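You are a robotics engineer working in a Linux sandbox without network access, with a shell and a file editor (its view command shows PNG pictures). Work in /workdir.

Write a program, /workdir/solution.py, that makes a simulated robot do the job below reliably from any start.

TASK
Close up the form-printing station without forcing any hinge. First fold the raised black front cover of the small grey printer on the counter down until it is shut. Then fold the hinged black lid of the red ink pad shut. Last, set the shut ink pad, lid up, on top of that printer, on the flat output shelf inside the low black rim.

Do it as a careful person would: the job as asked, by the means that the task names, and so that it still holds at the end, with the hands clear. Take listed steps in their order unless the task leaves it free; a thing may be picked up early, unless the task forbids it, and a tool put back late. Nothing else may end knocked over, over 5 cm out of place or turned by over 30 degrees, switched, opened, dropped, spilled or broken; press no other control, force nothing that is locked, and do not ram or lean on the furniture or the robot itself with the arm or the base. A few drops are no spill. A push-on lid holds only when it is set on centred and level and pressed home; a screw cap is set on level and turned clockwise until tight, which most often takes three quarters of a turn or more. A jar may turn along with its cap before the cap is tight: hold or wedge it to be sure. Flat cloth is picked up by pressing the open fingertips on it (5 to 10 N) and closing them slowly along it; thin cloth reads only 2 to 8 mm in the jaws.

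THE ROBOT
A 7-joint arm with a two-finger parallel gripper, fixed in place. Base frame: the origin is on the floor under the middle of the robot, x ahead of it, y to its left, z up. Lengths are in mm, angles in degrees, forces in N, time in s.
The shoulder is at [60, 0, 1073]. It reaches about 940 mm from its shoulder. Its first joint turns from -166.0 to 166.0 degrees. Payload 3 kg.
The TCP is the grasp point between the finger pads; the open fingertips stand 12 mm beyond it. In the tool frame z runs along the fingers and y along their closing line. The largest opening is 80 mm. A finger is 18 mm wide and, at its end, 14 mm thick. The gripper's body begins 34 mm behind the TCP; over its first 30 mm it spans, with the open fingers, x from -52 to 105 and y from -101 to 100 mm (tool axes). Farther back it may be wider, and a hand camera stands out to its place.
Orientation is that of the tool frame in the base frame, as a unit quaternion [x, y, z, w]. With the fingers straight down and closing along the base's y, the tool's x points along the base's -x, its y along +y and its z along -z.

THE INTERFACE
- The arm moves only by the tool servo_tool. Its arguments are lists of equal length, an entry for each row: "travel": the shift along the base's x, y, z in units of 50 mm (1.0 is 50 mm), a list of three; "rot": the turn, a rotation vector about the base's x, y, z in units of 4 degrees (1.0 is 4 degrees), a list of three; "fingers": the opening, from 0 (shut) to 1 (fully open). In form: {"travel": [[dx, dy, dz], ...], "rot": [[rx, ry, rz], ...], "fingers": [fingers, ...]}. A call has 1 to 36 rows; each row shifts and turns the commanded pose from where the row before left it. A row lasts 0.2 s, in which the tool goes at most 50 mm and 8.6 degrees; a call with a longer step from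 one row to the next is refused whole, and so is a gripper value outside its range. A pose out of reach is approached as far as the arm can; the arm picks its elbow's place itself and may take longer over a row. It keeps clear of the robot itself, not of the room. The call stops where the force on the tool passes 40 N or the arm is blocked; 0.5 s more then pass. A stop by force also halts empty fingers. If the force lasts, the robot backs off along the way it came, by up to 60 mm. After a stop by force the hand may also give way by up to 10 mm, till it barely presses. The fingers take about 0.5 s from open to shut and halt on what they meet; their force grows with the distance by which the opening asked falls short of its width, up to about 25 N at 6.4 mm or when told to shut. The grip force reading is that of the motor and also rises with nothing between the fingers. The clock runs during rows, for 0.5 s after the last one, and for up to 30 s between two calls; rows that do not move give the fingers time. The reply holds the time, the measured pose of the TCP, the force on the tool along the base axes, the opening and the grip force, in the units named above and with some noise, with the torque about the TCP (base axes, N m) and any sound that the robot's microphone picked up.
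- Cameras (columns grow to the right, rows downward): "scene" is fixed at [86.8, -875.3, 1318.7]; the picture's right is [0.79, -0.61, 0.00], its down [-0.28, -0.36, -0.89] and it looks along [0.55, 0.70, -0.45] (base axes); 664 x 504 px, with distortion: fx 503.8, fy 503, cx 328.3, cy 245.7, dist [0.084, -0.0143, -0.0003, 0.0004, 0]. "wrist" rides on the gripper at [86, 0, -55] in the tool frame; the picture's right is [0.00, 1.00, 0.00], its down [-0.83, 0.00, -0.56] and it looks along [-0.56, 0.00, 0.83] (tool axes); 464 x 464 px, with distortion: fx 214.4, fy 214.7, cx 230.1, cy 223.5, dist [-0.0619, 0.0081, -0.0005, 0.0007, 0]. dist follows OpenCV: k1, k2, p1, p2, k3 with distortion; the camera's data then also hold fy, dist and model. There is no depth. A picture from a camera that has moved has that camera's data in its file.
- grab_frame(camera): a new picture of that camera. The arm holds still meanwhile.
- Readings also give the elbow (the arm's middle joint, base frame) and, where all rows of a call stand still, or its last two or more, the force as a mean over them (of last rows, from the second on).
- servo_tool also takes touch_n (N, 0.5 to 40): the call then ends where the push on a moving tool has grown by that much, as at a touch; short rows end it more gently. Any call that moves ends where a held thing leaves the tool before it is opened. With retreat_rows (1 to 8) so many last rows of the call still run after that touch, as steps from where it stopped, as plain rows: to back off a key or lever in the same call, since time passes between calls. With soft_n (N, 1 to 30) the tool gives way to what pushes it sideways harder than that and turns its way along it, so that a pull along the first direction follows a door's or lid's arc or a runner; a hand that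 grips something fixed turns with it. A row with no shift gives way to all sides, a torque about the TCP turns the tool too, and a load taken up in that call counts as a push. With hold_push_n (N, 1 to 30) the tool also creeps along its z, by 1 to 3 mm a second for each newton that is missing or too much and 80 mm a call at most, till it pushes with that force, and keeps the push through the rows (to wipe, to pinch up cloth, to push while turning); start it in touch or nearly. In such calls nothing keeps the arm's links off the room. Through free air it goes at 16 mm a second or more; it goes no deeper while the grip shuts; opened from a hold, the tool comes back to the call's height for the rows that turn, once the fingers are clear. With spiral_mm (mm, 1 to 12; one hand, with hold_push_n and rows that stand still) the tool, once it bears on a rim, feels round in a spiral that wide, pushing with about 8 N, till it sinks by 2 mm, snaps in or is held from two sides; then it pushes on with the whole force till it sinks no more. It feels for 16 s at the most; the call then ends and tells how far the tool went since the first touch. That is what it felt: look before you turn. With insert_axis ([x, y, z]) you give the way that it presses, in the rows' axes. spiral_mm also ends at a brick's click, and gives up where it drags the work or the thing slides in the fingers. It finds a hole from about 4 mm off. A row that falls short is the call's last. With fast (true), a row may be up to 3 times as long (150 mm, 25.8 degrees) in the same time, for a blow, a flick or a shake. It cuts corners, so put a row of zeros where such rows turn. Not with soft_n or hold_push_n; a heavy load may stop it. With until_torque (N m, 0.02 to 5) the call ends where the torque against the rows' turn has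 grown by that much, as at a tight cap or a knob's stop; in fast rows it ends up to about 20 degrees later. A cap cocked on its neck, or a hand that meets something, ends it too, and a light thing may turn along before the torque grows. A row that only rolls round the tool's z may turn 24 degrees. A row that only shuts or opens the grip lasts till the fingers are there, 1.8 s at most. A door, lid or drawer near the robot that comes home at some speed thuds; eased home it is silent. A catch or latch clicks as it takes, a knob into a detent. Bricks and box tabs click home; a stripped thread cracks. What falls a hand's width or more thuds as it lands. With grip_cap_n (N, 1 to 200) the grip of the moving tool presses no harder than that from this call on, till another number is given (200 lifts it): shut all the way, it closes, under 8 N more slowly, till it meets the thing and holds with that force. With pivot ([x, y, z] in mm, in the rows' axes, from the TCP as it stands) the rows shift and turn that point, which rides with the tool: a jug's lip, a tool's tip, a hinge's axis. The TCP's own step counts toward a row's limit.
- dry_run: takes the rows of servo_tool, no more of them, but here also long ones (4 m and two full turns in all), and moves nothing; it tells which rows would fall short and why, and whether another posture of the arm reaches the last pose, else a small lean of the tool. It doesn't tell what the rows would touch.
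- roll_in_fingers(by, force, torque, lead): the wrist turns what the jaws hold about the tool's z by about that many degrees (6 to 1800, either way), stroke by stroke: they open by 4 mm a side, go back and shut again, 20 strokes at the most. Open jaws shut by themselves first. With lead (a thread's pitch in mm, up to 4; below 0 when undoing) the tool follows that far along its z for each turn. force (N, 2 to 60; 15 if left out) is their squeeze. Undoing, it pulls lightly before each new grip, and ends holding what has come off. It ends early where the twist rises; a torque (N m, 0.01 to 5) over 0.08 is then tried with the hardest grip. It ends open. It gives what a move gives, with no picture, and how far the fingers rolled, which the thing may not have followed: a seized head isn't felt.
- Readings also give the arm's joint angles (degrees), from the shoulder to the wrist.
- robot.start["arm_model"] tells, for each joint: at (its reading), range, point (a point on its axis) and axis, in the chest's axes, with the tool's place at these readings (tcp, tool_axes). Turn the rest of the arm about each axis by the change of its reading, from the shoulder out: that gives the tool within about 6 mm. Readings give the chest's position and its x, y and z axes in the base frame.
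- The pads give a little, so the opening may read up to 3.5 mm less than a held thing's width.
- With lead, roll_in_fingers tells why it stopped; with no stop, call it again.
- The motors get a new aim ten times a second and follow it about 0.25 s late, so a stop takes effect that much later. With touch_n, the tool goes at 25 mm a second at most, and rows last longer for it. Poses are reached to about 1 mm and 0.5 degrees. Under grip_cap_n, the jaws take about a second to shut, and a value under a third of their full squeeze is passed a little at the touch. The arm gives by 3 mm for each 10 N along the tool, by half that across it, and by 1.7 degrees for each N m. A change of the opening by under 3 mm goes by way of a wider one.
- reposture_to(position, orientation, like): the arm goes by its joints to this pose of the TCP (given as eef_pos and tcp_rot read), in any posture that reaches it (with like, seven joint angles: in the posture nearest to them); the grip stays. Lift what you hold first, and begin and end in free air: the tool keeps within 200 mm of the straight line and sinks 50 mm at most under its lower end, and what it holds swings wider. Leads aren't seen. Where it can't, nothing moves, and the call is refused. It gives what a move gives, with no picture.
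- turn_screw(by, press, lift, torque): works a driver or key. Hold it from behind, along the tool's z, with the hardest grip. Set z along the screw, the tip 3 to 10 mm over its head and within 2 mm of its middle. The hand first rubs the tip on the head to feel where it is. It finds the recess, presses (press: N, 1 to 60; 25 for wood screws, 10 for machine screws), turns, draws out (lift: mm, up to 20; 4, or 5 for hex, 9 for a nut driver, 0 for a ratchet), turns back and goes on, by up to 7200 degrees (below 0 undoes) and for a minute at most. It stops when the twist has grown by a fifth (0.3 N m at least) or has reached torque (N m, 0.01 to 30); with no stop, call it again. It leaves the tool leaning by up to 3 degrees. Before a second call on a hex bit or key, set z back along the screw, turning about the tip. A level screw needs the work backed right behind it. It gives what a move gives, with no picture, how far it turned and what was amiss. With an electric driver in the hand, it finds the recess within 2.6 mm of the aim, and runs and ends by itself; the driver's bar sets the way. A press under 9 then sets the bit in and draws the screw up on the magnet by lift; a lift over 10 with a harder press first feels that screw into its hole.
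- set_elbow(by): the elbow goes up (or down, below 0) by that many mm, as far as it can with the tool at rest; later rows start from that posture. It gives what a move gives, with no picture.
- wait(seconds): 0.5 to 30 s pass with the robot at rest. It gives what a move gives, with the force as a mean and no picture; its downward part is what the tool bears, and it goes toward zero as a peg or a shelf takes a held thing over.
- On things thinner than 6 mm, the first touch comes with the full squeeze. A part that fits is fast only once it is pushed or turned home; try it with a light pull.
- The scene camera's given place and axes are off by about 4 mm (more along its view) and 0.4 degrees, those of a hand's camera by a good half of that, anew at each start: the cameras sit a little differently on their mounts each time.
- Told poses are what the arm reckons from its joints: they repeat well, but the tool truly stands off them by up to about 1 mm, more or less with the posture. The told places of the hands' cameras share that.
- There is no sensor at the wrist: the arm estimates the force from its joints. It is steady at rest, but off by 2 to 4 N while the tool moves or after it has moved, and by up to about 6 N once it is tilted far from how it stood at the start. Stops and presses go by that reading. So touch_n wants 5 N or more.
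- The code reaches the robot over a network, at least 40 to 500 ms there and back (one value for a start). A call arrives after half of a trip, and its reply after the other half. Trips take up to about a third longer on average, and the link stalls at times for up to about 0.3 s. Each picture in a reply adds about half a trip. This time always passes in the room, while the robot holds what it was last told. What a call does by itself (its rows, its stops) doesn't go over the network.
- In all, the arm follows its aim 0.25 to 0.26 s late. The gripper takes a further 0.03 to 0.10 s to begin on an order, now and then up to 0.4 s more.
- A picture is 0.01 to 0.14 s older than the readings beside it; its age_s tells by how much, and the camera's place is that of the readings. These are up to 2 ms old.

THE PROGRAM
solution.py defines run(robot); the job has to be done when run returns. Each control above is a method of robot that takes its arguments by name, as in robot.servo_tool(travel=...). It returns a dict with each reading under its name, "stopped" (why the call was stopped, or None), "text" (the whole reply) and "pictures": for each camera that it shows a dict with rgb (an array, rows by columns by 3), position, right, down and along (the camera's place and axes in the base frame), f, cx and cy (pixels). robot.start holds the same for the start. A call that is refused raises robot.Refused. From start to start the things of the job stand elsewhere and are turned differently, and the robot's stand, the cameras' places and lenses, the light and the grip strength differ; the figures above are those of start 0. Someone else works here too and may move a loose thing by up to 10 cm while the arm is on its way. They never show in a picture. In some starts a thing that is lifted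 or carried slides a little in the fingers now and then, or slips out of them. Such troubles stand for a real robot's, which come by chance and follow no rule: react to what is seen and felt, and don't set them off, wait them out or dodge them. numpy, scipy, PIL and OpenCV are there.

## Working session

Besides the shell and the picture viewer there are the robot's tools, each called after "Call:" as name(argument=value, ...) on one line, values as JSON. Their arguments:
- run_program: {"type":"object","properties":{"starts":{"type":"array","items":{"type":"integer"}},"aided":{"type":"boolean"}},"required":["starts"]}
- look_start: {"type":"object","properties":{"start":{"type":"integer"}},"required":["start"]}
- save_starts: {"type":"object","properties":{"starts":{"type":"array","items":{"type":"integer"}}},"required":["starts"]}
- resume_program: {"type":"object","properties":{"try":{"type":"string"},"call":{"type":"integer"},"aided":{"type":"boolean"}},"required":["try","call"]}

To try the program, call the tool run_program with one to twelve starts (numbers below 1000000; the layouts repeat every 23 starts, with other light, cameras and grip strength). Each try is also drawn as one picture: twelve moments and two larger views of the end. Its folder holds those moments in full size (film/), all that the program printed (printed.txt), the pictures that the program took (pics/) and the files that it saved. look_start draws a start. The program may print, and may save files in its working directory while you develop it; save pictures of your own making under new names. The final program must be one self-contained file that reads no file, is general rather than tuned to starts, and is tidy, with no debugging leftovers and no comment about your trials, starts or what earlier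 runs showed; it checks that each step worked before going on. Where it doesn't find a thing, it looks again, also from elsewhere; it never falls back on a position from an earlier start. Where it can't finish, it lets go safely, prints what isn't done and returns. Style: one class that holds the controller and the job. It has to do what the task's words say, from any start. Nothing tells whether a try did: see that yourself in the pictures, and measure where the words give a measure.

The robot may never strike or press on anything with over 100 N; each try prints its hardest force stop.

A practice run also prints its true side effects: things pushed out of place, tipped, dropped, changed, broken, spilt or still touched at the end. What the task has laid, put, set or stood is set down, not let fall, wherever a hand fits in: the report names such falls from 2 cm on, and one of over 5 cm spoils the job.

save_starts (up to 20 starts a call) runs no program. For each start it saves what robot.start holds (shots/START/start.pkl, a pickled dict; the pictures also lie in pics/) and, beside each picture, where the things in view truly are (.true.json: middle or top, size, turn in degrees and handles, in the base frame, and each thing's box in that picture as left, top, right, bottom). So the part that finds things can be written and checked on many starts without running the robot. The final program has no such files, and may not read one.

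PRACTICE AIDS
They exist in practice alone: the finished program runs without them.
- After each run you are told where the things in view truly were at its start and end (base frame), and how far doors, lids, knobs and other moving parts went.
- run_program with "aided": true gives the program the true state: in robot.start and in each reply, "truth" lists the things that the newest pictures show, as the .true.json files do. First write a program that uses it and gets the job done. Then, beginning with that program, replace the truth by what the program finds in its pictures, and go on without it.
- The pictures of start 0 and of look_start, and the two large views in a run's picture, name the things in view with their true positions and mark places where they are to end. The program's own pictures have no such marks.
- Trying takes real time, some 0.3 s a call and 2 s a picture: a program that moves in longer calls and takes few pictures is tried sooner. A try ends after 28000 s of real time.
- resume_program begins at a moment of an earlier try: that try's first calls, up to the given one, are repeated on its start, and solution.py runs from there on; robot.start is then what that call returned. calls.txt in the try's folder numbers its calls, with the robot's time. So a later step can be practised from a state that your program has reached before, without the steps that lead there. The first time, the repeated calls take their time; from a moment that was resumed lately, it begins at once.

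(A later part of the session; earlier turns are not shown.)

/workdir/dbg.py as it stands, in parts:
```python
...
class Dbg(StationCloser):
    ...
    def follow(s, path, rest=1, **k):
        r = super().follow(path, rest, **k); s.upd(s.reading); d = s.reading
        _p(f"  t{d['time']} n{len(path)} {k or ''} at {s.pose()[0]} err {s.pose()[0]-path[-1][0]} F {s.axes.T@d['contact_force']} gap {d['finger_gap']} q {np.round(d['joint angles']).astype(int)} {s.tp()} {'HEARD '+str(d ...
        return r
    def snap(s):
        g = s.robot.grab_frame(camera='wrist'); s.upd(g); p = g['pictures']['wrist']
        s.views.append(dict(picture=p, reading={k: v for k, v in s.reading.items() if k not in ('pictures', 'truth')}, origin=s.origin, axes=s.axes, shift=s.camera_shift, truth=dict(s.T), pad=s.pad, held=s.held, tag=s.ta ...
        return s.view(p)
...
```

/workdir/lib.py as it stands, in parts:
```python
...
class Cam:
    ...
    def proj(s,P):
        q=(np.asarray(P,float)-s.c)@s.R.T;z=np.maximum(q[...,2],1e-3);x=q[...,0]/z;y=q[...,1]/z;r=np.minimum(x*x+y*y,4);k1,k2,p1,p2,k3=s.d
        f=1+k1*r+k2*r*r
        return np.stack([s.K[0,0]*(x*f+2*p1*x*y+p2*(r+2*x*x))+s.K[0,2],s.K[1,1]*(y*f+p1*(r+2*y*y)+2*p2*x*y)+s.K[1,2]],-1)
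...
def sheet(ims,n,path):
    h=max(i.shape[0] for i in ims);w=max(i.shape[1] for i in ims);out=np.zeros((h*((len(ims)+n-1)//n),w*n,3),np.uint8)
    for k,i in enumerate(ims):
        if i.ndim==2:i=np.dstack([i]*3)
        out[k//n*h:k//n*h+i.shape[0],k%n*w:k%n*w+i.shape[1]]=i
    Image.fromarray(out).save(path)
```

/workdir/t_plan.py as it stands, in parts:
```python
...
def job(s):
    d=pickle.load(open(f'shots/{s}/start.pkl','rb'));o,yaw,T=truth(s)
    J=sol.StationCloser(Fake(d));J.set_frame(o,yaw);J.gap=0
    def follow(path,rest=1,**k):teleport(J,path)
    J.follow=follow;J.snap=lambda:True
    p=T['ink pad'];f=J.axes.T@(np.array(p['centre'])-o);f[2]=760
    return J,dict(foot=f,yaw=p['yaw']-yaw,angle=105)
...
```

```bash
cd /workdir && for s in 0 2 12; do echo == $s; cut -c1-330 runs/007_start$s/log.txt | sed 's/array//g' ; done | head -c 29000
```

```text
== 0
spot_printer (0.9615384615384616, ([ 686.6, -372.8,    0. ]), 225.18333333333334)
frame [ 686.6 -372.8    0. ] -134.82 shift 0.0 ('TRUE pivot', ([ -2.2,   1.1, 921. ]), -135.0)
  t4.1 n1  at [  61.  -259.8 1207. ] err [0.1 0.1 0. ] F [-0.1 -0.3  1.3] gap 0.0 q [-13 -18 -15 118  -5  80 -26] TRUE pad [213.9 -78.7 766. ] yaw -46 tilt 0 lid 105.1 cov 80.0  
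  t6.8 n8  at [ -19.3 -105.6 1140.8] err [ 0.7  0.6 -0.2] F [-1.  -0.8  1.1] gap 0.0 q [-14   8 -13 101  -2  62  19] TRUE pad [213.9 -78.7 766. ] yaw -46 tilt 0 lid 105.1 cov 80.0  
spot_printer (0.9699248120300752, ([-1.9, -1.2,  0. ]), 360.0)
frame [ 687.1 -370.6    0. ] -134.82 shift 0.7 ('TRUE pivot', ([ -0.4,   2.3, 921. ]), -135.0)
plan {'room': 16.52598, 'how': (-110, 270, ([0., 0.]), ([45.,  0.]))} 0.7 s
  t11.2 n5  at [  33.6 -110.5 1035.3] err [-0.5 -0.5  0. ] F [-1.   0.4  1.3] gap 0.0 q [-18  13 -14 107   4  60  11] TRUE pad [215.8 -77.5 766. ] yaw -46 tilt 0 lid 105.1 cov 80.0  
  t13.6 n8 {'touch_n': 8} at [  34.6 -110.3 1000.6] err [ 0.4 -0.3  0.3] F [ 0.1 -0.8  1. ] gap 0.0 q [-18  16 -14 109   5  56  10] TRUE pad [215.8 -77.5 766. ] yaw -46 tilt 0 lid 105.1 cov 80.0  
  t21.4 n35 {'touch_n': 9} at [  56.1 -109.4  864.3] err [ 0.4  0.6 -0.9] F [ 2.3 -0.7  0.3] gap 0.0 q [-42  30  -1 112  60  55 -41] TRUE pad [215.8 -77.5 766. ] yaw -46 tilt 0 lid 105.1 cov 4.8  
  t25.0 n18 {'touch_n': 5} at [  50.5 -110.3  862.5] err [ 5.5 -0.3  2.9] F [ 1.1 -0.6  1.4] gap 0.0 q [-42  30  -1 112  61  54 -42] TRUE pad [215.8 -77.5 766. ] yaw -46 tilt 0 lid 105.1 cov -0.0  STOP stopped in row 14: the force on the tool changed by as much as was asked; the commanded po
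  t26.8 n5  at [  90.1 -110.9  891.2] err [-0.3 -0.5 -0.6] F [-0.4 -0.7  0.5] gap 0.0 q [-44  27  -3 113  57  59 -41] TRUE pad [215.8 -77.5 766. ] yaw -46 tilt 0 lid 105.1 cov -0.0  
fold True shut pose [  51.3 -110.   862.8]
  t31.4 n18  at [ 278.3 -160.1  916.8] err [-0.1  1.   0.5] F [-0.4  0.6 -1.1] gap 0.0 q [-37  11 -19 134  61  27  54] TRUE pad [215.8 -77.5 766. ] yaw -46 tilt 0 lid 105.1 cov -0.0  
spot_pad {'foot': ([213.4, -79.5, 760. ]), 'yaw': 313.56, 'angle': 103.0, 'share': 0.7692307692307693} TRUE pad [215.8 -77.5 766. ] yaw -46 tilt 0 lid 105.1 cov -0.0
plan {'room': 10.966019, 'how': (0, 255, ([ -0., -35.]), ([ 8.5, -8.5]))} 2.8 s
  t41.0 n23  at [273.7 -48.6 866.4] err [-0.1 -0.7  0.5] F [-0.1 -1.7 -1.3] gap 0.0 q [-39  33  -8 112  86   4 -69] TRUE pad [215.8 -77.5 766. ] yaw -46 tilt 0 lid 105.1 cov -0.0  
stayed False {'foot': ([217.9, -84.8, 760. ]), 'yaw': 314.65866666666665, 'angle': 103.0, 'share': 0.4423076923076923} TRUE pad [215.8 -77.5 766. ] yaw -46 tilt 0 lid 105.1 cov -0.0
  t46.9 n23  at [ 277.8 -161.5  915.6] err [-0.6 -0.5 -0.7] F [ 1.3 -1.8 -0.8] gap 0.0 q [-36  11 -19 134  61  27  54] TRUE pad [215.8 -77.5 766. ] yaw -46 tilt 0 lid 105.1 cov -0.0  
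spot_pad {'foot': ([212.9, -79.5, 760. ]), 'yaw': 313.4533333333333, 'angle': 104.0, 'share': 0.7307692307692307} TRUE pad [215.8 -77.5 766. ] yaw -46 tilt 0 lid 105.1 cov -0.0
plan {'room': 10.292664, 'how': (0, 255, ([ -0., -35.]), ([ 8.5, -8.5]))} 1.8 s
  t55.6 n23  at [273.6 -47.1 865.7] err [-0.6  0.1  0.4] F [ 0.8 -1.1 -1.8] gap 0.0 q [-41  33  -6 112  83   3 -67] TRUE pad [215.8 -77.5 766. ] yaw -46 tilt 0 lid 105.1 cov -0.0  
stayed False {'foot': ([217.8, -84.4, 760. ]), 'yaw': 315.02133333333336, 'angle': 104.0, 'share': 0.4326923076923077} TRUE pad [215.8 -77.5 766. ] yaw -46 tilt 0 lid 105.1 cov -0.0
  t61.5 n23  at [ 278.6 -162.   915.6] err [ 0.2 -1.  -0.7] F [ 1.2  0.6 -0.3] gap 0.0 q [-38  11 -18 134  61  26  54] TRUE pad [215.8 -77.5 766. ] yaw -46 tilt 0 lid 105.1 cov -0.0  
spot_pad {'foot': ([212.8, -79.6, 760. ]), 'yaw': 313.62933333333336, 'angle': 104.0, 'share': 0.7252747252747253} TRUE pad [215.8 -77.5 766. ] yaw -46 tilt 0 lid 105.1 cov -0.0
plan {'room': 10.260574, 'how': (0, 255, ([ -0., -35.]), ([ 8.5, -8.5]))} 2.8 s
  t71.2 n23  at [274.1 -47.3 865.3] err [ 0.1 -0.1  0. ] F [ 0.8  0.1 -0.8] gap 0.0 q [-42  33  -4 112  84   2 -68] TRUE pad [215.8 -77.5 766. ] yaw -46 tilt 0 lid 105.1 cov -0.0  
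stayed True {'foot': ([214. , -79.7, 760. ]), 'yaw': 313.37333333333333, 'angle': 104.0, 'share': 0.5277777777777778} TRUE pad [215.8 -77.5 766. ] yaw -46 tilt 0 lid 105.1 cov -0.0
  t73.9 n8 {'touch_n': 8} at [273.4 -27.  836.4] err [-0.5  0.  -0.2] F [ 0.8 -1.1  0.8] gap 0.0 q [-43  39  -3 106  85   2 -69] TRUE pad [205.1 -85.3 766. ] yaw -45 tilt 0 lid 120.2 cov -0.0  
  t81.2 n32 {'touch_n': 9} at [200.6 -95.8 795.9] err [ 1.8 -0.1 -0.8] F [-0.7  0.6  0.7] gap 0.0 q [-23  37 -23 115  48  30 -23] TRUE pad [ 165.4 -120.5  766. ] yaw -46 tilt 0 lid 134.2 cov -0.0  
  t85.2 n17 {'touch_n': 5} at [198.3 -95.5 784.5] err [-0.6  0.3 -0.2] F [-0.1 -0.1  1.1] gap 0.0 q [-24  38 -22 115  50  29 -25] TRUE pad [ 165.4 -120.5  766. ] yaw -46 tilt 0 lid 150.6 cov -0.0  
  t87.0 n5  at [201.4 -99.3 834. ] err [-0.7 -0.2  0.1] F [-0.  -1.1 -0.8] gap 0.0 q [-22  32 -26 118  44  32 -21] TRUE pad [ 165.4 -120.5  766. ] yaw -46 tilt 0 lid 150.6 cov -0.0  
fold False shut pose [198.9 -95.8 791.7]
  t91.3 n16  at [ 277.9 -161.4  916.2] err [-0.5 -0.3 -0.1] F [ 0.2 -0.8 -0.2] gap 0.0 q [-19  13 -37 133  65  30  52] TRUE pad [ 165.4 -120.5  766. ] yaw -46 tilt 0 lid 150.6 cov -0.0  
spot_pad {'foot': ([ 162.2, -121.9,  760. ]), 'yaw': 314.46133333333336, 'angle': 155.0, 'share': 0.6813186813186813} TRUE pad [ 165.4 -120.5  766. ] yaw -46 tilt 0 lid 150.6 cov -0.0
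plan None 3.3 s
== 2
spot_printer (0.2457627118644068, ([ 895. , -399.4,    0. ]), 261.97083333333336)
spot_printer (0.8962962962962963, ([ 364.6, -796.9,    0. ]), 179.42499999999998)
frame [ 364.6 -796.9    0. ] 179.42 shift 0.0 ('TRUE pivot', ([ -9.4,   3. , 921. ]), -180.0)
  t6.8 n1  at [ -10.7 -521.9 1142.1] err [ 0.   0.  -0.1] F [0.6 0.8 0.3] gap 0.0 q [-14 -27 -23 133 -11  72 -31] TRUE pad [192.4 -82.  766. ] yaw -66 tilt 0 lid 105.1 cov 80.0  
  t11.1 n15  at [ -20.2 -105.8 1140.4] err [-0.2  0.4 -0.6] F [-1.3  0.5 -0.1] gap 0.0 q [-44  42 -36  56  20  79  18] TRUE pad [192.4 -82.  766. ] yaw -66 tilt 0 lid 105.1 cov 80.0  
spot_printer (0.6165413533834586, ([-6.5, -4.7,  0. ]), 0.4749999999999997)
  t15.5 n4  at [ -61.5 -161.3 1149.9] err [-0.4 -0.4  0.1] F [-1.2 -0.2  0.6] gap 0.0 q [-25  33 -44  74   4  68  30] TRUE pad [192.4 -82.  766. ] yaw -66 tilt 0 lid 105.1 cov 80.0  
spot_printer (0.8195488721804511, ([-6.4,  0.1,  0. ]), 0.4708333333333333)
frame [ 371.  -797.1    0. ] 179.9 shift 1.9 ('TRUE pivot', ([ -3. ,   2.9, 921. ]), -180.0)
plan {'room': 16.52598, 'how': (-110, 270, ([0., 0.]), ([45.,  0.]))} 0.8 s
  t20.9 n7  at [  34.4 -109.9 1035.8] err [0.3 0.1 0.5] F [1.2 0.5 0.6] gap 0.0 q [-47  42 -33  67  22  76  12] TRUE pad [198.2 -83.7 766. ] yaw -67 tilt 0 lid 105.1 cov 80.0  
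  t23.6 n8 {'touch_n': 8} at [  33.9 -110.   999.8] err [-0.2 -0.  -0.5] F [-0.   2.1  1.4] gap 0.0 q [-47  44 -32  71  23  72  11] TRUE pad [198.2 -83.7 766. ] yaw -67 tilt 0 lid 105.1 cov 80.0  
  t31.6 n35 {'touch_n': 9} at [  57.1 -109.5  865. ] err [ 1.4  0.5 -0.2] F [ 1.   3.5 -2.3] gap 0.0 q [-69  46 -11  86  65  58 -28] TRUE pad [198.2 -83.7 766. ] yaw -67 tilt 0 lid 105.1 cov 6.9  
  t36.0 n19 {'touch_n': 5} at [  48.7 -110.   861.2] err [3.7 0.  1.6] F [0.8 2.2 0.4] gap 0.0 q [-69  47 -10  86  66  58 -28] TRUE pad [198.2 -83.7 766. ] yaw -67 tilt 0 lid 105.1 cov -0.0  STOP stopped in row 17: the force on the tool changed by as much as was asked; the commanded po
  t38.1 n5  at [  88.3 -109.3  890.8] err [-0.2  0.7  0.3] F [ 0.3  2.2 -2.3] gap 0.0 q [-71  43 -12  88  64  61 -28] TRUE pad [198.2 -83.7 766. ] yaw -67 tilt 0 lid 105.1 cov -0.0  
fold True shut pose [  51.3 -110.   862.8]
  t43.1 n18  at [ 279.3 -161.8  916.3] err [ 1.  -0.7  0. ] F [ 1.1 -0.5  1.1] gap 0.0 q [-55  25 -33 120  67  28  68] TRUE pad [198.2 -83.7 766. ] yaw -67 tilt 0 lid 105.1 cov -0.0  
spot_pad {'foot': ([193.3, -80.1, 760. ]), 'yaw': 292.36, 'angle': 105.0, 'share': 0.6043956043956044} TRUE pad [198.2 -83.7 766. ] yaw -67 tilt 0 lid 105.1 cov -0.0
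plan {'room': 13.811972, 'how': (0, 255, ([ -0., -24.]), ([12.,  0.]))} 2.3 s
  t52.8 n22  at [272.4 -65.7 868.9] err [-0.5 -0.  -0.1] F [-0.5  0.3  2.6] gap 0.0 q [-62  43 -25 100  38  19  -6] TRUE pad [198.2 -83.7 766. ] yaw -67 tilt 0 lid 105.1 cov -0.0  
stayed False {'foot': ([196.7, -83.4, 760. ]), 'yaw': 292.6053333333333, 'angle': 105.0, 'share': 0.453416149068323} TRUE pad [198.2 -83.7 766. ] yaw -67 tilt 0 lid 105.1 cov -0.0
  t59.2 n22  at [ 279.3 -160.8  916.3] err [1.  0.3 0. ] F [ 0.1  2.1 -0.4] gap 0.0 q [-55  25 -33 119  66  28  68] TRUE pad [198.2 -83.7 766. ] yaw -67 tilt 0 lid 105.1 cov -0.0  
spot_pad {'foot': ([193.3, -80.1, 760. ]), 'yaw': 292.344, 'angle': 105.0, 'share': 0.5989010989010989} TRUE pad [198.2 -83.7 766. ] yaw -67 tilt 0 lid 105.1 cov -0.0
  t63.5 n7  at [ 251.1 -178.2  918. ] err [-0.1  0.2  0. ] F [-1.1  1.4  1.8] gap 0.0 q [-51  22 -28 125  68   9  35] TRUE pad [198.2 -83.7 766. ] yaw -67 tilt 0 lid 105.1 cov -0.0  
spot_pad {'foot': ([192. , -82.9, 760. ]), 'yaw': 292.50399999999996, 'angle': 96.0, 'share': 0.5659340659340659} TRUE pad [198.2 -83.7 766. ] yaw -67 tilt 0 lid 105.1 cov -0.0
  t67.7 n6  at [ 332.1 -162.7  887.4] err [-0.6  0.5  0.5] F [-1.3  1.3 -2.1] gap 0.0 q [-76  28 -24 116  85  47  13] TRUE pad [198.2 -83.7 766. ] yaw -67 tilt 0 lid 105.1 cov -0.0  
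spot_pad {'foot': ([196.4, -81.2, 760. ]), 'yaw': 295.08, 'angle': 101.0, 'share': 0.5274725274725275} TRUE pad [198.2 -83.7 766. ] yaw -67 tilt 0 lid 105.1 cov -0.0
  t72.1 n6  at [ 287.8 -154.7 1014.6] err [ 0.7 -0.2 -0.2] F [-1.1  1.4  0.8] gap 0.0 q [-58  16 -35 113  40  46  60] TRUE pad [198.2 -83.7 766. ] yaw -67 tilt 0 lid 105.1 cov -0.0  
spot_pad {'foot': ([192.9, -83.1, 760. ]), 'yaw': 292.5973333333334, 'angle': 104.0, 'share': 0.6813186813186813} TRUE pad [198.2 -83.7 766. ] yaw -67 tilt 0 lid 105.1 cov -0.0
plan {'room': 16.792671, 'how': (0, 255, ([ -0., -24.]), ([12.,  0.]))} 2.8 s
  t81.2 n17  at [270.3 -67.6 870.1] err [-1.   1.2  0.5] F [-0.8  0.8  0.8] gap 0.0 q [-66  41 -22 101  32  18  -2] TRUE pad [198.2 -83.7 766. ] yaw -67 tilt 0 lid 105.1 cov -0.0  
stayed False {'foot': ([196.9, -83.3, 760. ]), 'yaw': 292.38400000000007, 'angle': 104.0, 'share': 0.46296296296296297} TRUE pad [198.2 -83.7 766. ] yaw -67 tilt 0 lid 105.1 cov -0.0
  t87.6 n22  at [ 279.1 -160.3  916.4] err [0.8 0.8 0.1] F [-0.3  2.   0.1] gap 0.0 q [-59  24 -28 120  64  26  69] TRUE pad [198.2 -83.7 766. ] yaw -67 tilt 0 lid 105.1 cov -0.0  
spot_pad {'foot': ([193.5, -80.3, 760. ]), 'yaw': 292.39733333333334, 'angle': 105.0, 'share': 0.5989010989010989} TRUE pad [198.2 -83.7 766. ] yaw -67 tilt 0 lid 105.1 cov -0.0
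  t91.7 n7  at [ 250.7 -179.   917.6] err [-0.5 -0.6 -0.4] F [-0.3  1.9  0.1] gap 0.0 q [-57  22 -22 125  66   7  37] TRUE pad [198.2 -83.7 766. ] yaw -67 tilt 0 lid 105.1 cov -0.0  
spot_pad {'foot': ([195.6, -80.9, 760. ]), 'yaw': 292.7653333333333, 'angle': 92.0, 'share': 0.7073170731707317} TRUE pad [198.2 -83.7 766. ] yaw -67 tilt 0 lid 105.1 cov -0.0
plan {'room': 16.111183, 'how': (0, 255, ([ -0., -24.]), ([12.,  0.]))} 1.9 s
  t98.8 n12  at [260.3 -72.1 874.2] err [-0.1 -0.1  1. ] F [0.7 0.6 1.4] gap 0.0 q [-63  41 -24 102  32  18  -2] TRUE pad [198.2 -83.7 766. ] yaw -67 tilt 0 lid 105.1 cov -0.0  
stayed False {'foot': ([195.9, -84. , 760. ]), 'yaw': 292.39199999999994, 'angle': 92.0, 'share': 0.4431137724550898} TRUE pad [198.2 -83.7 766. ] yaw -67 tilt 0 lid 105.1 cov -0.0
  t105.1 n22  at [ 277.8 -160.3  915.5] err [-0.5  0.8 -0.8] F [ 1.6  1.5 -0.2] gap 0.0 q [-58  24 -29 119  65  27  68] TRUE pad [198.2 -83.7 766. ] yaw -67 tilt 0 lid 105.1 cov -0.0  
spot_pad {'foot': ([193.1, -80.1, 760. ]), 'yaw': 292.52000000000004, 'angle': 105.0, 'share': 0.5989010989010989} TRUE pad [198.2 -83.7 766. ] yaw -67 tilt 0 lid 105.1 cov -0.0
  t109.5 n7  at [ 251.2 -178.2  918.2] err [-0.   0.2  0.2] F [-0.6  1.5  1.1] gap 0.0 q [-55  22 -24 125  66   8  36] TRUE pad [198.2 -83.7 766. ] yaw -67 tilt 0 lid 105.1 cov -0.0  
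spot_pad {'foot': ([197.2, -80.8, 760. ]), 'yaw': 112.664, 'angle': 28.0, 'share': 0.6363636363636364} TRUE pad [198.2 -83.7 766. ] yaw -67 tilt 0 lid 105.1 cov -0.0
plan {'room': 16.939331, 'how': (0, 45, ([ -0., -24.]), ([ -0., -24.]))} 2.1 s
  t120.9 n33  at [197.4 -98.4 854.5] err [-0.8  0.2 -0.2] F [-1.2  1.  -0.2] gap 0.0 q [ -81   37   -1  108  -13   12 -114] TRUE pad [198.2 -83.7 766. ] yaw -67 tilt 0 lid 105.1 cov -0.0  
stayed False {'foot': ([198.2, -76.9, 760. ]), 'yaw': 112.65866666666666, 'angle': 28.0, 'share': 0.37037037037037035} TRUE pad [198.2 -83.7 766. ] yaw -67 tilt 0 lid 105.1 cov -0.0
  t123.9 n5  at [ 165.4 -161.1  916.4] err [-0.2 -0.   0.1] F [-0.3  0.1  2.1] gap 0.0 q [-49  26 -28 117 -27  24 -77] TRUE pad [198.2 -83.7 766. ] yaw -67 tilt 0 lid 105.1 cov -0.0  
spot_pad {'foot': ([198.9, -80.1, 760. ]), 'yaw': 292.23466666666667, 'angle': 104.0, 'share': 0.6428571428571429} TRUE pad [198.2 -83.7 766. ] yaw -67 tilt 0 lid 105.1 cov -0.0
plan {'room': 15.959686, 'how': (0, 285, ([ -0., -24.]), ([12.,  0.]))} 2.3 s
  t133.3 n20  at [275.3 -67.4 872.5] err [-0.7 -0.5  0. ] F [-1.3  1.   0.1] gap 0.0 q [-71  40 -16 102  23  17 -27] TRUE pad [198.2 -83.7 766. ] yaw -67 tilt 0 lid 105.1 cov -0.0  
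stayed True {'foot': ([199.1, -84.5, 760. ]), 'yaw': 292.64, 'angle': 104.0, 'share': 0.5747126436781609} TRUE pad [198.2 -83.7 766. ] yaw -67 tilt 0 lid 105.1 cov -0.0
  t136.7 n8 {'touch_n': 8} at [276.3 -52.4 840.6] err [0.4 0.3 0.1] F [0.9 0.6 0. ] gap 0.0 q [-73  45 -14  97  24  16 -28] TRUE pad [198.2 -83.7 766. ] yaw -67 tilt 0 lid 105.1 cov -0.0  
  t144.4 n33 {'touch_n': 9} at [181.4 -88.1 796. ] err [-0.3 -0.1 -0.5] F [0.2 1.3 0. ] gap 0.0 q [-74  51  -9  84  26  46 -23] TRUE pad [194.2 -84.7 766. ] yaw -67 tilt 0 lid 7.5 cov -0.0  
  t148.2 n17 {'touch_n': 5} at [181.3 -87.1 790.5] err [-0.4  0.9  6. ] F [-0.7  2.2  0.3] gap 0.0 q [-75  52  -9  83  26  46 -23] TRUE pad [194.2 -84.7 766. ] yaw -67 tilt 0 lid -0.0 cov -0.0 HEARD thud STOP stopped in row 14: the force on the tool changed by as much as was asked; the commanded po
  t150.3 n5  at [186.  -87.8 839.4] err [-0.4 -0.8 -0.6] F [-0.4  0.9 -2.7] gap 0.0 q [-74  46 -10  85  25  50 -22] TRUE pad [195.2 -84.7 766. ] yaw -67 tilt 0 lid -0.0 cov -0.0  
fold True shut pose [181.7 -88.  791.5]
  t156.1 n22  at [ 166.  -160.3  915.7] err [ 0.4  0.8 -0.6] F [-0.6  0.7  2.3] gap 0.0 q [-56  25 -21 116 -33  25 -73] TRUE pad [195.2 -84.7 766. ] yaw -67 tilt 0 lid -0.0 cov -0.0  
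spot_pad {'foot': ([ 194.7, -192.8,  760. ]), 'yaw': 0.12799999999999992, 'angle': 0, 'share': 0.59375} TRUE pad [195.2 -84.7 766. ] yaw -67 tilt 0 lid -0.0 cov -0.0
  t159.1 n4  at [ 133.8 -199.1  877. ] err [-0.3  0.3 -0.1] F [-1.   1.5  1.7] gap 0.0 q [-30  32 -41 120 -67  24 -28] TRUE pad [195.2 -84.7 766. ] yaw -67 tilt 0 lid -0.0 cov -0.0  
spot_pad {'foot': ([198.1, -82.9, 760. ]), 'yaw': 112.35733333333333, 'angle': 0, 'share': 0.96875} TRUE pad [195.2 -84.7 766. ] yaw -67 tilt 0 lid -0.0 cov -0.0
grasp None best room -3.7 0.0 s
plan {'worth': 9.755502906773783} 0.0 s
  t162.8 n7  at [194.9 -73.6 818.6] err [ 0.3 -0.1 -0.3] F [-0.   2.3  0.7] gap 0.0 q [-90  45   8  98 -33  15 -99] TRUE pad [195.2 -84.7 766. ] yaw -67 tilt 0 lid -0.0 cov -0.0  
stayed True {'foot': ([198.2, -75.1, 760. ]), 'yaw': 112.84266666666666, 'angle': 0, 'share': 0.5102040816326531} TRUE pad [195.2 -84.7 766. ] yaw -67 tilt 0 lid -0.0 cov -0.0
  t165.4 n5 {'touch_n': 8} at [194.1 -73.6 798.7] err [-0.5 -0.1  0.8] F [-0.   0.4  1.1] gap 0.0 q [ -89   48    7   97  -33   13 -100] TRUE pad [195.2 -84.7 766. ] yaw -67 tilt 0 lid -0.0 cov -0.0  
  t168.8 n13 {'touch_n': 5} at [194.1 -73.9 793. ] err [ 0.  -0.3  4.3] F [0.3 2.7 1.6] gap 0.0 q [-89  48   7  97 -33  13 -99] TRUE pad [194.2 -84.7 766. ] yaw -67 tilt 0 lid -0.0 cov -0.0  STOP stopped in row 12: the force on the tool changed by as much as was asked; the commanded po
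  t171.1 n6 {'hold_push_n': 7} at [197.1 -97.2 790.9] err [-0.8  5.8 -2.1] F [ 0.4  3.9 10.8] gap 0.0 q [-88  46   4 103 -35   9 -97] TRUE pad [ 197.2 -106.7  766. ] yaw -68 tilt 0 lid -0.0 cov -0.0  
  t172.7 n3  at [197.6 -99.7 818.9] err [ 0.5 -2.5 -7. ] F [-1.   0.7 -0.2] gap 0.0 q [-89  42   6 105 -34  11 -98] TRUE pad [ 197.2 -108.7  766. ] yaw -68 tilt 0 lid -0.0 cov -0.0  
  t175.0 n5  at [ 166.2 -160.6  916.5] err [0.6 0.5 0.2] F [0.1 1.5 1.3] gap 0.0 q [-67  24  -9 115 -41  28 -68] TRUE pad [ 197.2 -108.7  766. ] yaw -68 tilt 0 lid -0.0 cov -0.0  
spot_pad {'foot': ([ 194.8, -193.2,  760. ]), 'yaw': -0.05866666666666669, 'angle': 0, 'share': 0.53125} TRUE pad [ 197.2 -108.7  766. ] yaw -68 tilt 0 lid -0.0 cov -0.0
  t178.0 n4  at [ 133.5 -199.2  877.1] err [-0.6  0.2  0. ] F [1.  1.3 2.2] gap 0.0 q [-46  28 -23 119 -77  32 -24] TRUE pad [ 197.2 -108.7  766. ] yaw -68 tilt 0 lid -0.0 cov -0.0  
spot_pad {'foot': ([ 200.8, -107. ,  760. ]), 'yaw': 111.888, 'angle': 0, 'share': 0.828125} TRUE pad [ 197.2 -108.7  766. ] yaw -68 tilt 0 lid -0.0 cov -0.0
grasp (([-20. ,   0. ,  16.1]), ([ 0.5,  0. , -0.9]), ([0.9, 0. , 0.5]), ([-127.,  -48.,  931.]), 6.6) best room 6.6 0.1 s
  t181.2 n1  at [ 133.6 -199.1  877.1] err [0.1 0.1 0. ] F [0.6 1.4 1.8] gap 79.9 q [-46  28 -23 119 -77  32 -24] TRUE pad [ 197.2 -108.7  766. ] yaw -68 tilt 0 lid -0.0 cov -0.0  
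  t185.9 n17  at [ 216.6 -147.7  814.7] err [ 0.  -1.2 -0.4] F [0.5 0.6 1.3] gap 79.9 q [-113   43   24  113  -67    1 -144] TRUE pad [ 197.2 -108.7  766. ] yaw -68 tilt 0 lid -0.0 cov -0.0  
stayed False {'foot': ([ 196.5, -106.7,  760. ]), 'yaw': 112.464, 'angle': 0, 'share': 0.48333333333333334} TRUE pad [ 197.2 -108.7  766. ] yaw -68 tilt 0 lid -0.0 cov -0.0
  t188.8 n5  at [ 254.7 -184.   909.3] err [ 0.1  0.  -0.7] F [1.1 0.1 1. ] gap 79.9 q [-130   28   37  127  -62    2 -160] TRUE pad [ 197.2 -108.7  766. ] yaw -68 tilt 0 lid -0.0 cov -0.0  
spot_pad {'foot': ([ 151.1, -211. ,  760. ]), 'yaw': 90.66666666666667, 'angle': 0, 'share': 0.5714285714285714} TRUE pad [ 197.2 -108.7  766. ] yaw -68 tilt 0 lid -0.0 cov -0.0
  t192.6 n7  at [ 244.7 -204.7  900. ] err [0.3 1.  0.6] F [0.2 0.2 0.6] gap 79.9 q [-118   25   28  120 -128    3 -125] TRUE pad [ 197.2 -108.7  766. ] yaw -68 tilt 0 lid -0.0 cov -0.0  
spot_pad {'foot': ([ 194.4, -108.3,  760. ]), 'yaw': 113.248, 'angle': 0, 'share': 0.515625} TRUE pad [ 197.2 -108.7  766. ] yaw -68 tilt 0 lid -0.0 cov -0.0
  t195.9 n6  at [ 322.2 -192.4  874.7] err [ 0.2 -0.1  0.9] F [ 0.5  1.9 -0.6] gap 79.9 q [-146   53   45  103 -141  -20 -129] TRUE pad [ 197.2 -108.7  766. ] yaw -68 tilt 0 lid -0.0 cov -0.0  
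spot_pad {'foot': ([ 197.8, -106.7,  760. ]), 'yaw': 113.70666666666666, 'angle': 0, 'share': 0.828125} TRUE pad [ 197.2 -108.7  766. ] yaw -68 tilt 0 lid -0.0 cov -0.0
grasp None best room 6.9 0.0 s
  t199.4 n1  at [ 322.1 -192.4  874.7] err [-0.1 -0.   0. ] F [ 0.1  1.6 -0.7] gap 0.0 q [-146   53   45  103 -141  -20 -129] TRUE pad [ 197.2 -108.7  766. ] yaw -68 tilt 0 lid -0.0 cov -0.0  
plan None 0.3 s
== 12
spot_printer (0.9591836734693877, ([737.5, 311.2,   0. ]), 270.25416666666666)
frame [737.5 311.2   0. ] -89.75 shift 0.0 ('TRUE pivot', ([-12.8,  12.5, 921. ]), -90.0)
  t3.7 n1  at [ 481.4 -352.6 1199.9] err [-0.1  0.   0. ] F [-1.8  0.8 -0.7] gap 0.0 q [-23 -34  -4 133  -2  82 -25] TRUE pad [207.8 -82.5 766. ] yaw 1 tilt 0 lid 105.1 cov 80.0  
  t8.7 n20  at [ -19.1 -106.8 1141. ] err [ 0.9 -0.5 -0. ] F [-1.2  2.2  0.2] gap 0.0 q [  1  15  34  93 -15  67  39] TRUE pad [207.8 -82.5 766. ] yaw 1 tilt 0 lid 105.1 cov 80.0  
spot_printer (0.9323308270676691, ([-10.2,   8.2,   0. ]), -0.2750000000000005)
frame [745.7 321.4   0. ] -90.02 shift 0.7 ('TRUE pivot', ([ -2.6,   4.3, 921. ]), -90.0)
plan {'room': 16.52598, 'how': (-110, 270, ([0., 0.]), ([45.,  0.]))} 0.7 s
  t13.1 n5  at [  34.6 -110.2 1034.9] err [ 0.4 -0.2 -0.4] F [-2.6  1.4  0.5] gap 0.0 q [ -4  22  35  99 -13  64  35] TRUE pad [218.5 -89.6 766. ] yaw 1 tilt 0 lid 105.1 cov 80.0  
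  t15.2 n7 {'touch_n': 8} at [  33.1 -110.3 1001. ] err [-1.1 -0.3  0.7] F [-1.1 -0.1  0.5] gap 0.0 q [ -3  24  34 102 -15  59  36] TRUE pad [218.5 -89.6 766. ] yaw 1 tilt 0 lid 105.1 cov 80.0  
  t23.1 n35 {'touch_n': 9} at [  56.6 -110.   865.4] err [ 0.9 -0.   0.2] F [-1.6 -0.9  1.9] gap 0.0 q [-34  48  55 118  19  24  -9] TRUE pad [218.5 -89.6 766. ] yaw 1 tilt 0 lid 105.1 cov 6.3  
  t27.4 n19 {'touch_n': 5} at [  50.1 -110.3  861.5] err [ 5.  -0.3  1.9] F [1.1 0.5 4.2] gap 0.0 q [-33  48  54 117  19  24  -9] TRUE pad [218.5 -89.6 766. ] yaw 1 tilt 0 lid 105.1 cov -0.0 HEARD thud STOP stopped in row 19: the force on the tool changed by as much as was asked; the commanded po
  t29.1 n5  at [  88.9 -110.3  890.2] err [-1.1 -0.  -0.5] F [-0.5  1.2  0.6] gap 0.0 q [-40  44  58 119  20  28 -10] TRUE pad [218.5 -89.6 766. ] yaw 1 tilt 0 lid 105.1 cov -0.0  
fold True shut pose [  51.3 -110.   862.8]
  t34.6 n22  at [ 166.4 -160.1  915.5] err [ 0.8  1.  -0.8] F [-1.1  1.   2.1] gap 0.0 q [ -9  12  27 134 -61  31 -48] TRUE pad [218.5 -89.6 766. ] yaw 1 tilt 0 lid 105.1 cov -0.0  
spot_pad {'foot': ([223.8, -86. , 760. ]), 'yaw': 0.5359999999999999, 'angle': 96.0, 'share': 0.8296703296703297} TRUE pad [218.5 -89.6 766. ] yaw 1 tilt 0 lid 105.1 cov -0.0
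plan {'room': 11.330734, 'how': (-30, 270, ([ -0., -35.]), ([12.,  0.]))} 2.3 s
  t43.3 n22  at [193.8 -43.1 870.4] err [ 0.6 -0.9  0.3] F [-1.6  0.9  3. ] gap 0.0 q [ -7  31  12 114 -89   7  88] TRUE pad [218.5 -89.6 766. ] yaw 1 tilt 0 lid 105.1 cov -0.0  
stayed False {'foot': ([221.4, -95. , 760. ]), 'yaw': 0.41866666666666563, 'angle': 96.0, 'share': 0.44565217391304346} TRUE pad [218.5 -89.6 766. ] yaw 1 tilt 0 lid 105.1 cov -0.0
  t48.9 n22  at [ 165.  -161.7  915.5] err [-0.6 -0.6 -0.8] F [-1.7  0.7  0.6] gap 0.0 q [ -7  11  26 134 -60  32 -48] TRUE pad [218.5 -89.6 766. ] yaw 1 tilt 0 lid 105.1 cov -0.0  
spot_pad {'foot': ([224.2, -85.7, 760. ]), 'yaw': -0.09600000000000002, 'angle': 95.0, 'share': 0.8021978021978022} TRUE pad [218.5 -89.6 766. ] yaw 1 tilt 0 lid 105.1 cov -0.0
plan {'room': 11.990875, 'how': (-30, 270, ([ -0., -35.]), ([12.,  0.]))} 1.9 s
  t57.1 n22  at [194.  -43.1 870.2] err [-0.3 -0.2 -0.1] F [-2.7 -0.8  1.4] gap 0.0 q [ -6  31  12 114 -89   7  88] TRUE pad [218.5 -89.6 766. ] yaw 1 tilt 0 lid 105.1 cov -0.0  
stayed False {'foot': ([221.5, -94.8, 760. ]), 'yaw': 0.6906666666666654, 'angle': 95.0, 'share': 0.43478260869565216} TRUE pad [218.5 -89.6 766. ] yaw 1 tilt 0 lid 105.1 cov -0.0
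  t67.2 n41  at [ 277.7 -158.9  918.3] err [-0.7  2.2  2. ] F [-0.7 -1.6  2.5] gap 0.0 q [ -81   41   74  140  -71   18 -194] TRUE pad [218.5 -89.6 766. ] yaw 1 tilt 0 lid 105.1 cov -0.0  
spot_pad {'foot': ([215.3, -87.1, 760. ]), 'yaw': 1.1599999999999997, 'angle': 102.0, 'share': 0.8296703296703297} TRUE pad [218.5 -89.6 766. ] yaw 1 tilt 0 lid 105.1 cov -0.0
plan {'room': 4.874977, 'how': (0, 270, ([ -0., -35.]), ([ 8.5, -8.5]))} 2.3 s
  t80.4 n41  at [214.7 -35.  867.9] err [ 1.   0.8 -0.3] F [0.5 0.8 2.5] gap 0.0 q [ 19  32 -18 117 -62  -7  70] TRUE pad [218.5 -89.6 766. ] yaw 1 tilt 0 lid 105.1 cov -0.0  
stayed False {'foot': ([223.8, -94.3, 760. ]), 'yaw': 1.3759999999999983, 'angle': 102.0, 'share': 0.5} TRUE pad [218.5 -89.6 766. ] yaw 1 tilt 0 lid 105.1 cov -0.0
  t90.6 n41  at [ 277.8 -159.6  918. ] err [-0.6  1.5  1.7] F [-1.6  0.1  1.2] gap 0.0 q [ -81   41   74  140  -71   18 -194] TRUE pad [218.5 -89.6 766. ] yaw 1 tilt 0 lid 105.1 cov -0.0  
spot_pad {'foot': ([215.2, -86.6, 760. ]), 'yaw': 1.12, 'angle': 101.0, 'share': 0.8131868131868132} TRUE pad [218.5 -89.6 766. ] yaw 1 tilt 0 lid 105.1 cov -0.0
plan {'room': 5.4873123, 'how': (0, 270, ([ -0., -35.]), ([ 8.5, -8.5]))} 2.1 s
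  t103.3 n40  at [213.7 -34.9 869.8] err [-0.1  1.5  1. ] F [-0.9 -0.   2.3] gap 0.0 q [  9  32  -8 114 -77  -2  81] TRUE pad [218.5 -89.6 766. ] yaw 1 tilt 0 lid 105.1 cov -0.0  
stayed False {'foot': ([223.7, -94.3, 760. ]), 'yaw': 1.3013333333333332, 'angle': 101.0, 'share': 0.42696629213483145} TRUE pad [218.5 -89.6 766. ] yaw 1 tilt 0 lid 105.1 cov -0.0
  t109.0 n22  at [ 164.7 -162.2  916.7] err [-0.9 -1.1  0.4] F [-1.3  0.5  1.4] gap 0.0 q [ 10  10   8 134 -57  29 -50] TRUE pad [218.5 -89.6 766. ] yaw 1 tilt 0 lid 105.1 cov -0.0  
spot_pad {'foot': ([224.1, -86.1, 760. ]), 'yaw': 0.384, 'angle': 96.0, 'share': 0.8021978021978022} TRUE pad [218.5 -89.6 766. ] yaw 1 tilt 0 lid 105.1 cov -0.0
plan {'room': 11.345215, 'how': (-30, 270, ([ -0., -35.]), ([12.,  0.]))} 2.0 s
  t117.4 n22  at [194.2 -42.6 869.6] err [ 0.5 -0.4 -0.5] F [-1.8  2.8  1.1] gap 0.0 q [ 14  31 -11 115 -76  -2  83] TRUE pad [218.5 -89.6 766. ] yaw 1 tilt 0 lid 105.1 cov -0.0  
stayed False {'foot': ([221.4, -94.3, 760. ]), 'yaw': 0.6346666666666656, 'angle': 96.0, 'share': 0.43478260869565216} TRUE pad [218.5 -89.6 766. ] yaw 1 tilt 0 lid 105.1 cov -0.0
```

View /workdir/runs/007_start0/film.png

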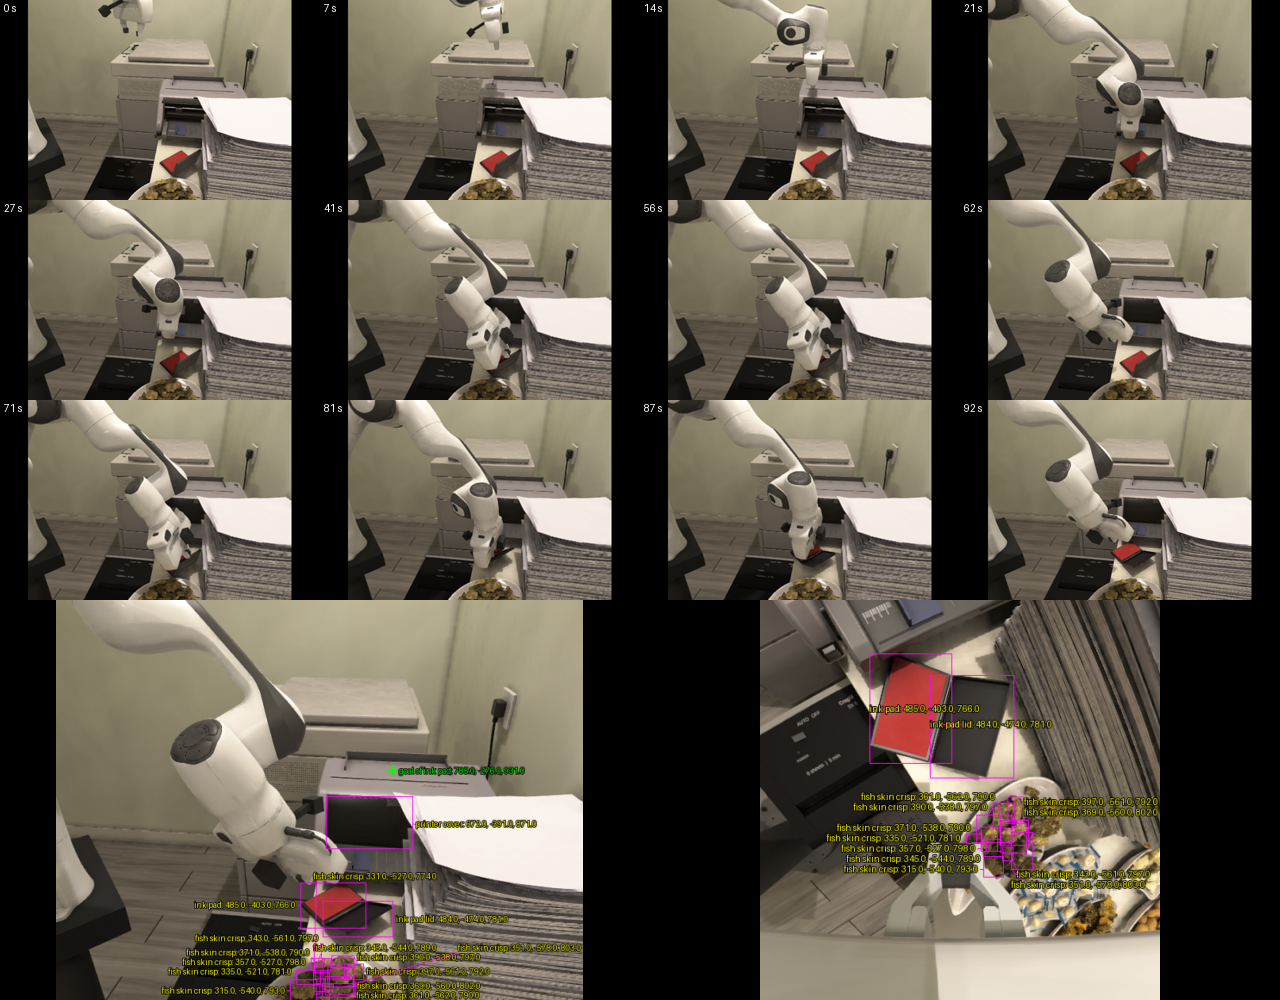

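```bash
cd /workdir && export OMP_NUM_THREADS=1 OPENBLAS_NUM_THREADS=1 && cat > t4.py <<'E'
from lib import *
import os
from scipy.spatial.transform import Rotation as Ro
np.set_printoptions(precision=2)
ims=[]
for s in sorted(map(int,os.listdir('shots'))):
    d=pickle.load(open(f'shots/{s}/start.pkl','rb'));p=d['pictures']['wrist']
    R=Ro.from_quat(d['tcp_rot']).as_matrix();c=Cam(p,R,np.array(d['eef_pos']))
    if s==0:R0=np.array([[0,1,0],[-.8290,0,-.5592],[-.5592,0,.8290]])
    print(s,c.c,Ro.from_matrix(c.R@R0.T).as_rotvec(degrees=True),p['f'],p['fy'],p['cx'],p['cy'],p['dist'],d['finger_gap'])
    im=cv2.resize(p['rgb'][270:400,70:390],None,fx=2.5,fy=2.5,interpolation=cv2.INTER_CUBIC);im=(255*(im/255.)**.7).astype(np.uint8)
    for y in(-40,40):
        for P in([9,y,12],[-9,y,12],[9,y,-6],[9,y*53/40,12]):
            u,v=(c.proj(np.array(P,float))-[70,270]+.5)*2.5-.5;cv2.circle(im,(int(u),int(v)),1,(0,255,0),-1)
    cv2.putText(im,str(s),(380,20),0,.7,(255,255,0));ims.append(im)
sheet(ims[:10],2,'v/a.png')
E
python t4.py
```

```text
0 [ 85.5    1.17 -53.4 ] [0.12 0.04 0.03] 214.4 214.7 230.1 223.5 [-0.06  0.01 -0.    0.    0.  ] 80.0
1 [ 86.3    0.23 -53.2 ] [ 0.3  -0.05  0.05] 214.4 214.7 230.1 223.5 [-0.06  0.01 -0.    0.    0.  ] 80.0
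2 [ 86.9   -1.01 -52.7 ] [ 0.24  0.06 -0.03] 214.4 214.7 230.1 223.5 [-0.06  0.01 -0.    0.    0.  ] 79.9
3 [ 86.3    0.89 -53.3 ] [0.2  0.14 0.06] 214.4 214.7 230.1 223.5 [-0.06  0.01 -0.    0.    0.  ] 79.9
4 [ 84.7   0.  -53.2] [0.29 0.03 0.02] 214.4 214.7 230.1 223.5 [-0.06  0.01 -0.    0.    0.  ] 80.1
5 [ 85.49   0.93 -53.47] [ 0.19 -0.01 -0.06] 214.4 214.7 230.1 223.5 [-0.06  0.01 -0.    0.    0.  ] 79.9
6 [ 84.5   0.5 -53.2] [ 0.26 -0.07 -0.03] 214.4 214.7 230.1 223.5 [-0.06  0.01 -0.    0.    0.  ] 79.9
7 [ 86.3  -1.1 -53.2] [0.19 0.06 0.01] 214.4 214.7 230.1 223.5 [-0.06  0.01 -0.    0.    0.  ] 80.0
8 [ 85.3   -1.27 -53.4 ] [ 0.26 -0.15 -0.08] 214.4 214.7 230.1 223.5 [-0.06  0.01 -0.    0.    0.  ] 79.9
9 [ 86.1   -1.13 -52.7 ] [ 0.25  0.1  -0.01] 214.4 214.7 230.1 223.5 [-0.06  0.01 -0.    0.    0.  ] 80.0
10 [ 86.8   -0.62 -53.4 ] [0.19 0.07 0.03] 214.4 214.7 230.1 223.5 [-0.06  0.01 -0.    0.    0.  ] 80.0
11 [ 84.91   0.81 -53.23] [0.24 0.01 0.05] 214.4 214.7 230.1 223.5 [-0.06  0.01 -0.    0.    0.  ] 79.9
12 [ 85.2   -0.17 -52.7 ] [ 0.28 -0.05  0.1 ] 214.4 214.7 230.1 223.5 [-0.06  0.01 -0.    0.    0.  ] 80.2
13 [ 85.91   0.6  -53.43] [ 0.26 -0.05  0.1 ] 214.4 214.7 230.1 223.5 [-0.06  0.01 -0.    0.    0.  ] 80.1
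14 [ 85.2   0.9 -53.4] [0.27 0.03 0.03] 214.4 214.7 230.1 223.5 [-0.06  0.01 -0.    0.    0.  ] 79.9
15 [ 85.3   -1.24 -53.37] [ 0.13 -0.09  0.  ] 214.4 214.7 230.1 223.5 [-0.06  0.01 -0.    0.    0.  ] 80.0
16 [ 86.9   -0.67 -53.3 ] [ 0.31 -0.03 -0.05] 214.4 214.7 230.1 223.5 [-0.06  0.01 -0.    0.    0.  ] 80.0
17 [ 85.1    0.63 -53.4 ] [ 0.21 -0.06  0.07] 214.4 214.7 230.1 223.5 [-0.06  0.01 -0.    0.    0.  ] 80.1
18 [ 85.8  -1.5 -53.1] [ 0.23  0.03 -0.  ] 214.4 214.7 230.1 223.5 [-0.06  0.01 -0.    0.    0.  ] 80.1
19 [ 86.19   1.   -53.47] [0.14 0.11 0.05] 214.4 214.7 230.1 223.5 [-0.06  0.01 -0.    0.    0.  ] 80.0
20 [ 85.6  -1.5 -53.3] [ 0.18 -0.06 -0.06] 214.4 214.7 230.1 223.5 [-0.06  0.01 -0.    0.    0.  ] 79.9
21 [ 85.1   0.8 -53.4] [0.27 0.04 0.01] 214.4 214.7 230.1 223.5 [-0.06  0.01 -0.    0.    0.  ] 80.0
22 [ 84.3   0.6 -53.2] [ 0.24 -0.01 -0.1 ] 214.4 214.7 230.1 223.5 [-0.06  0.01 -0.    0.    0.  ] 79.9
23 [ 84.81   0.67 -53.43] [ 0.2   0.08 -0.06] 214.4 214.7 230.1 223.5 [-0.06  0.01 -0.    0.    0.  ] 80.0
24 [ 85.71  -1.3  -53.03] [ 0.27  0.11 -0.01] 214.4 214.7 230.1 223.5 [-0.06  0.01 -0.    0.    0.  ] 79.9
25 [ 85.9   1.4 -53.4] [ 0.32  0.05 -0.06] 214.4 214.7 230.1 223.5 [-0.06  0.01 -0.    0.    0.  ] 80.0
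46 [ 86.4   0.2 -53.7] [ 0.18 -0.05 -0.04] 214.4 214.7 230.1 223.5 [-0.06  0.01 -0.    0.    0.  ] 79.9
47 [ 85.7   1.2 -53.2] [0.22 0.07 0.05] 214.4 214.7 230.1 223.5 [-0.06  0.01 -0.    0.    0.  ] 80.1
```

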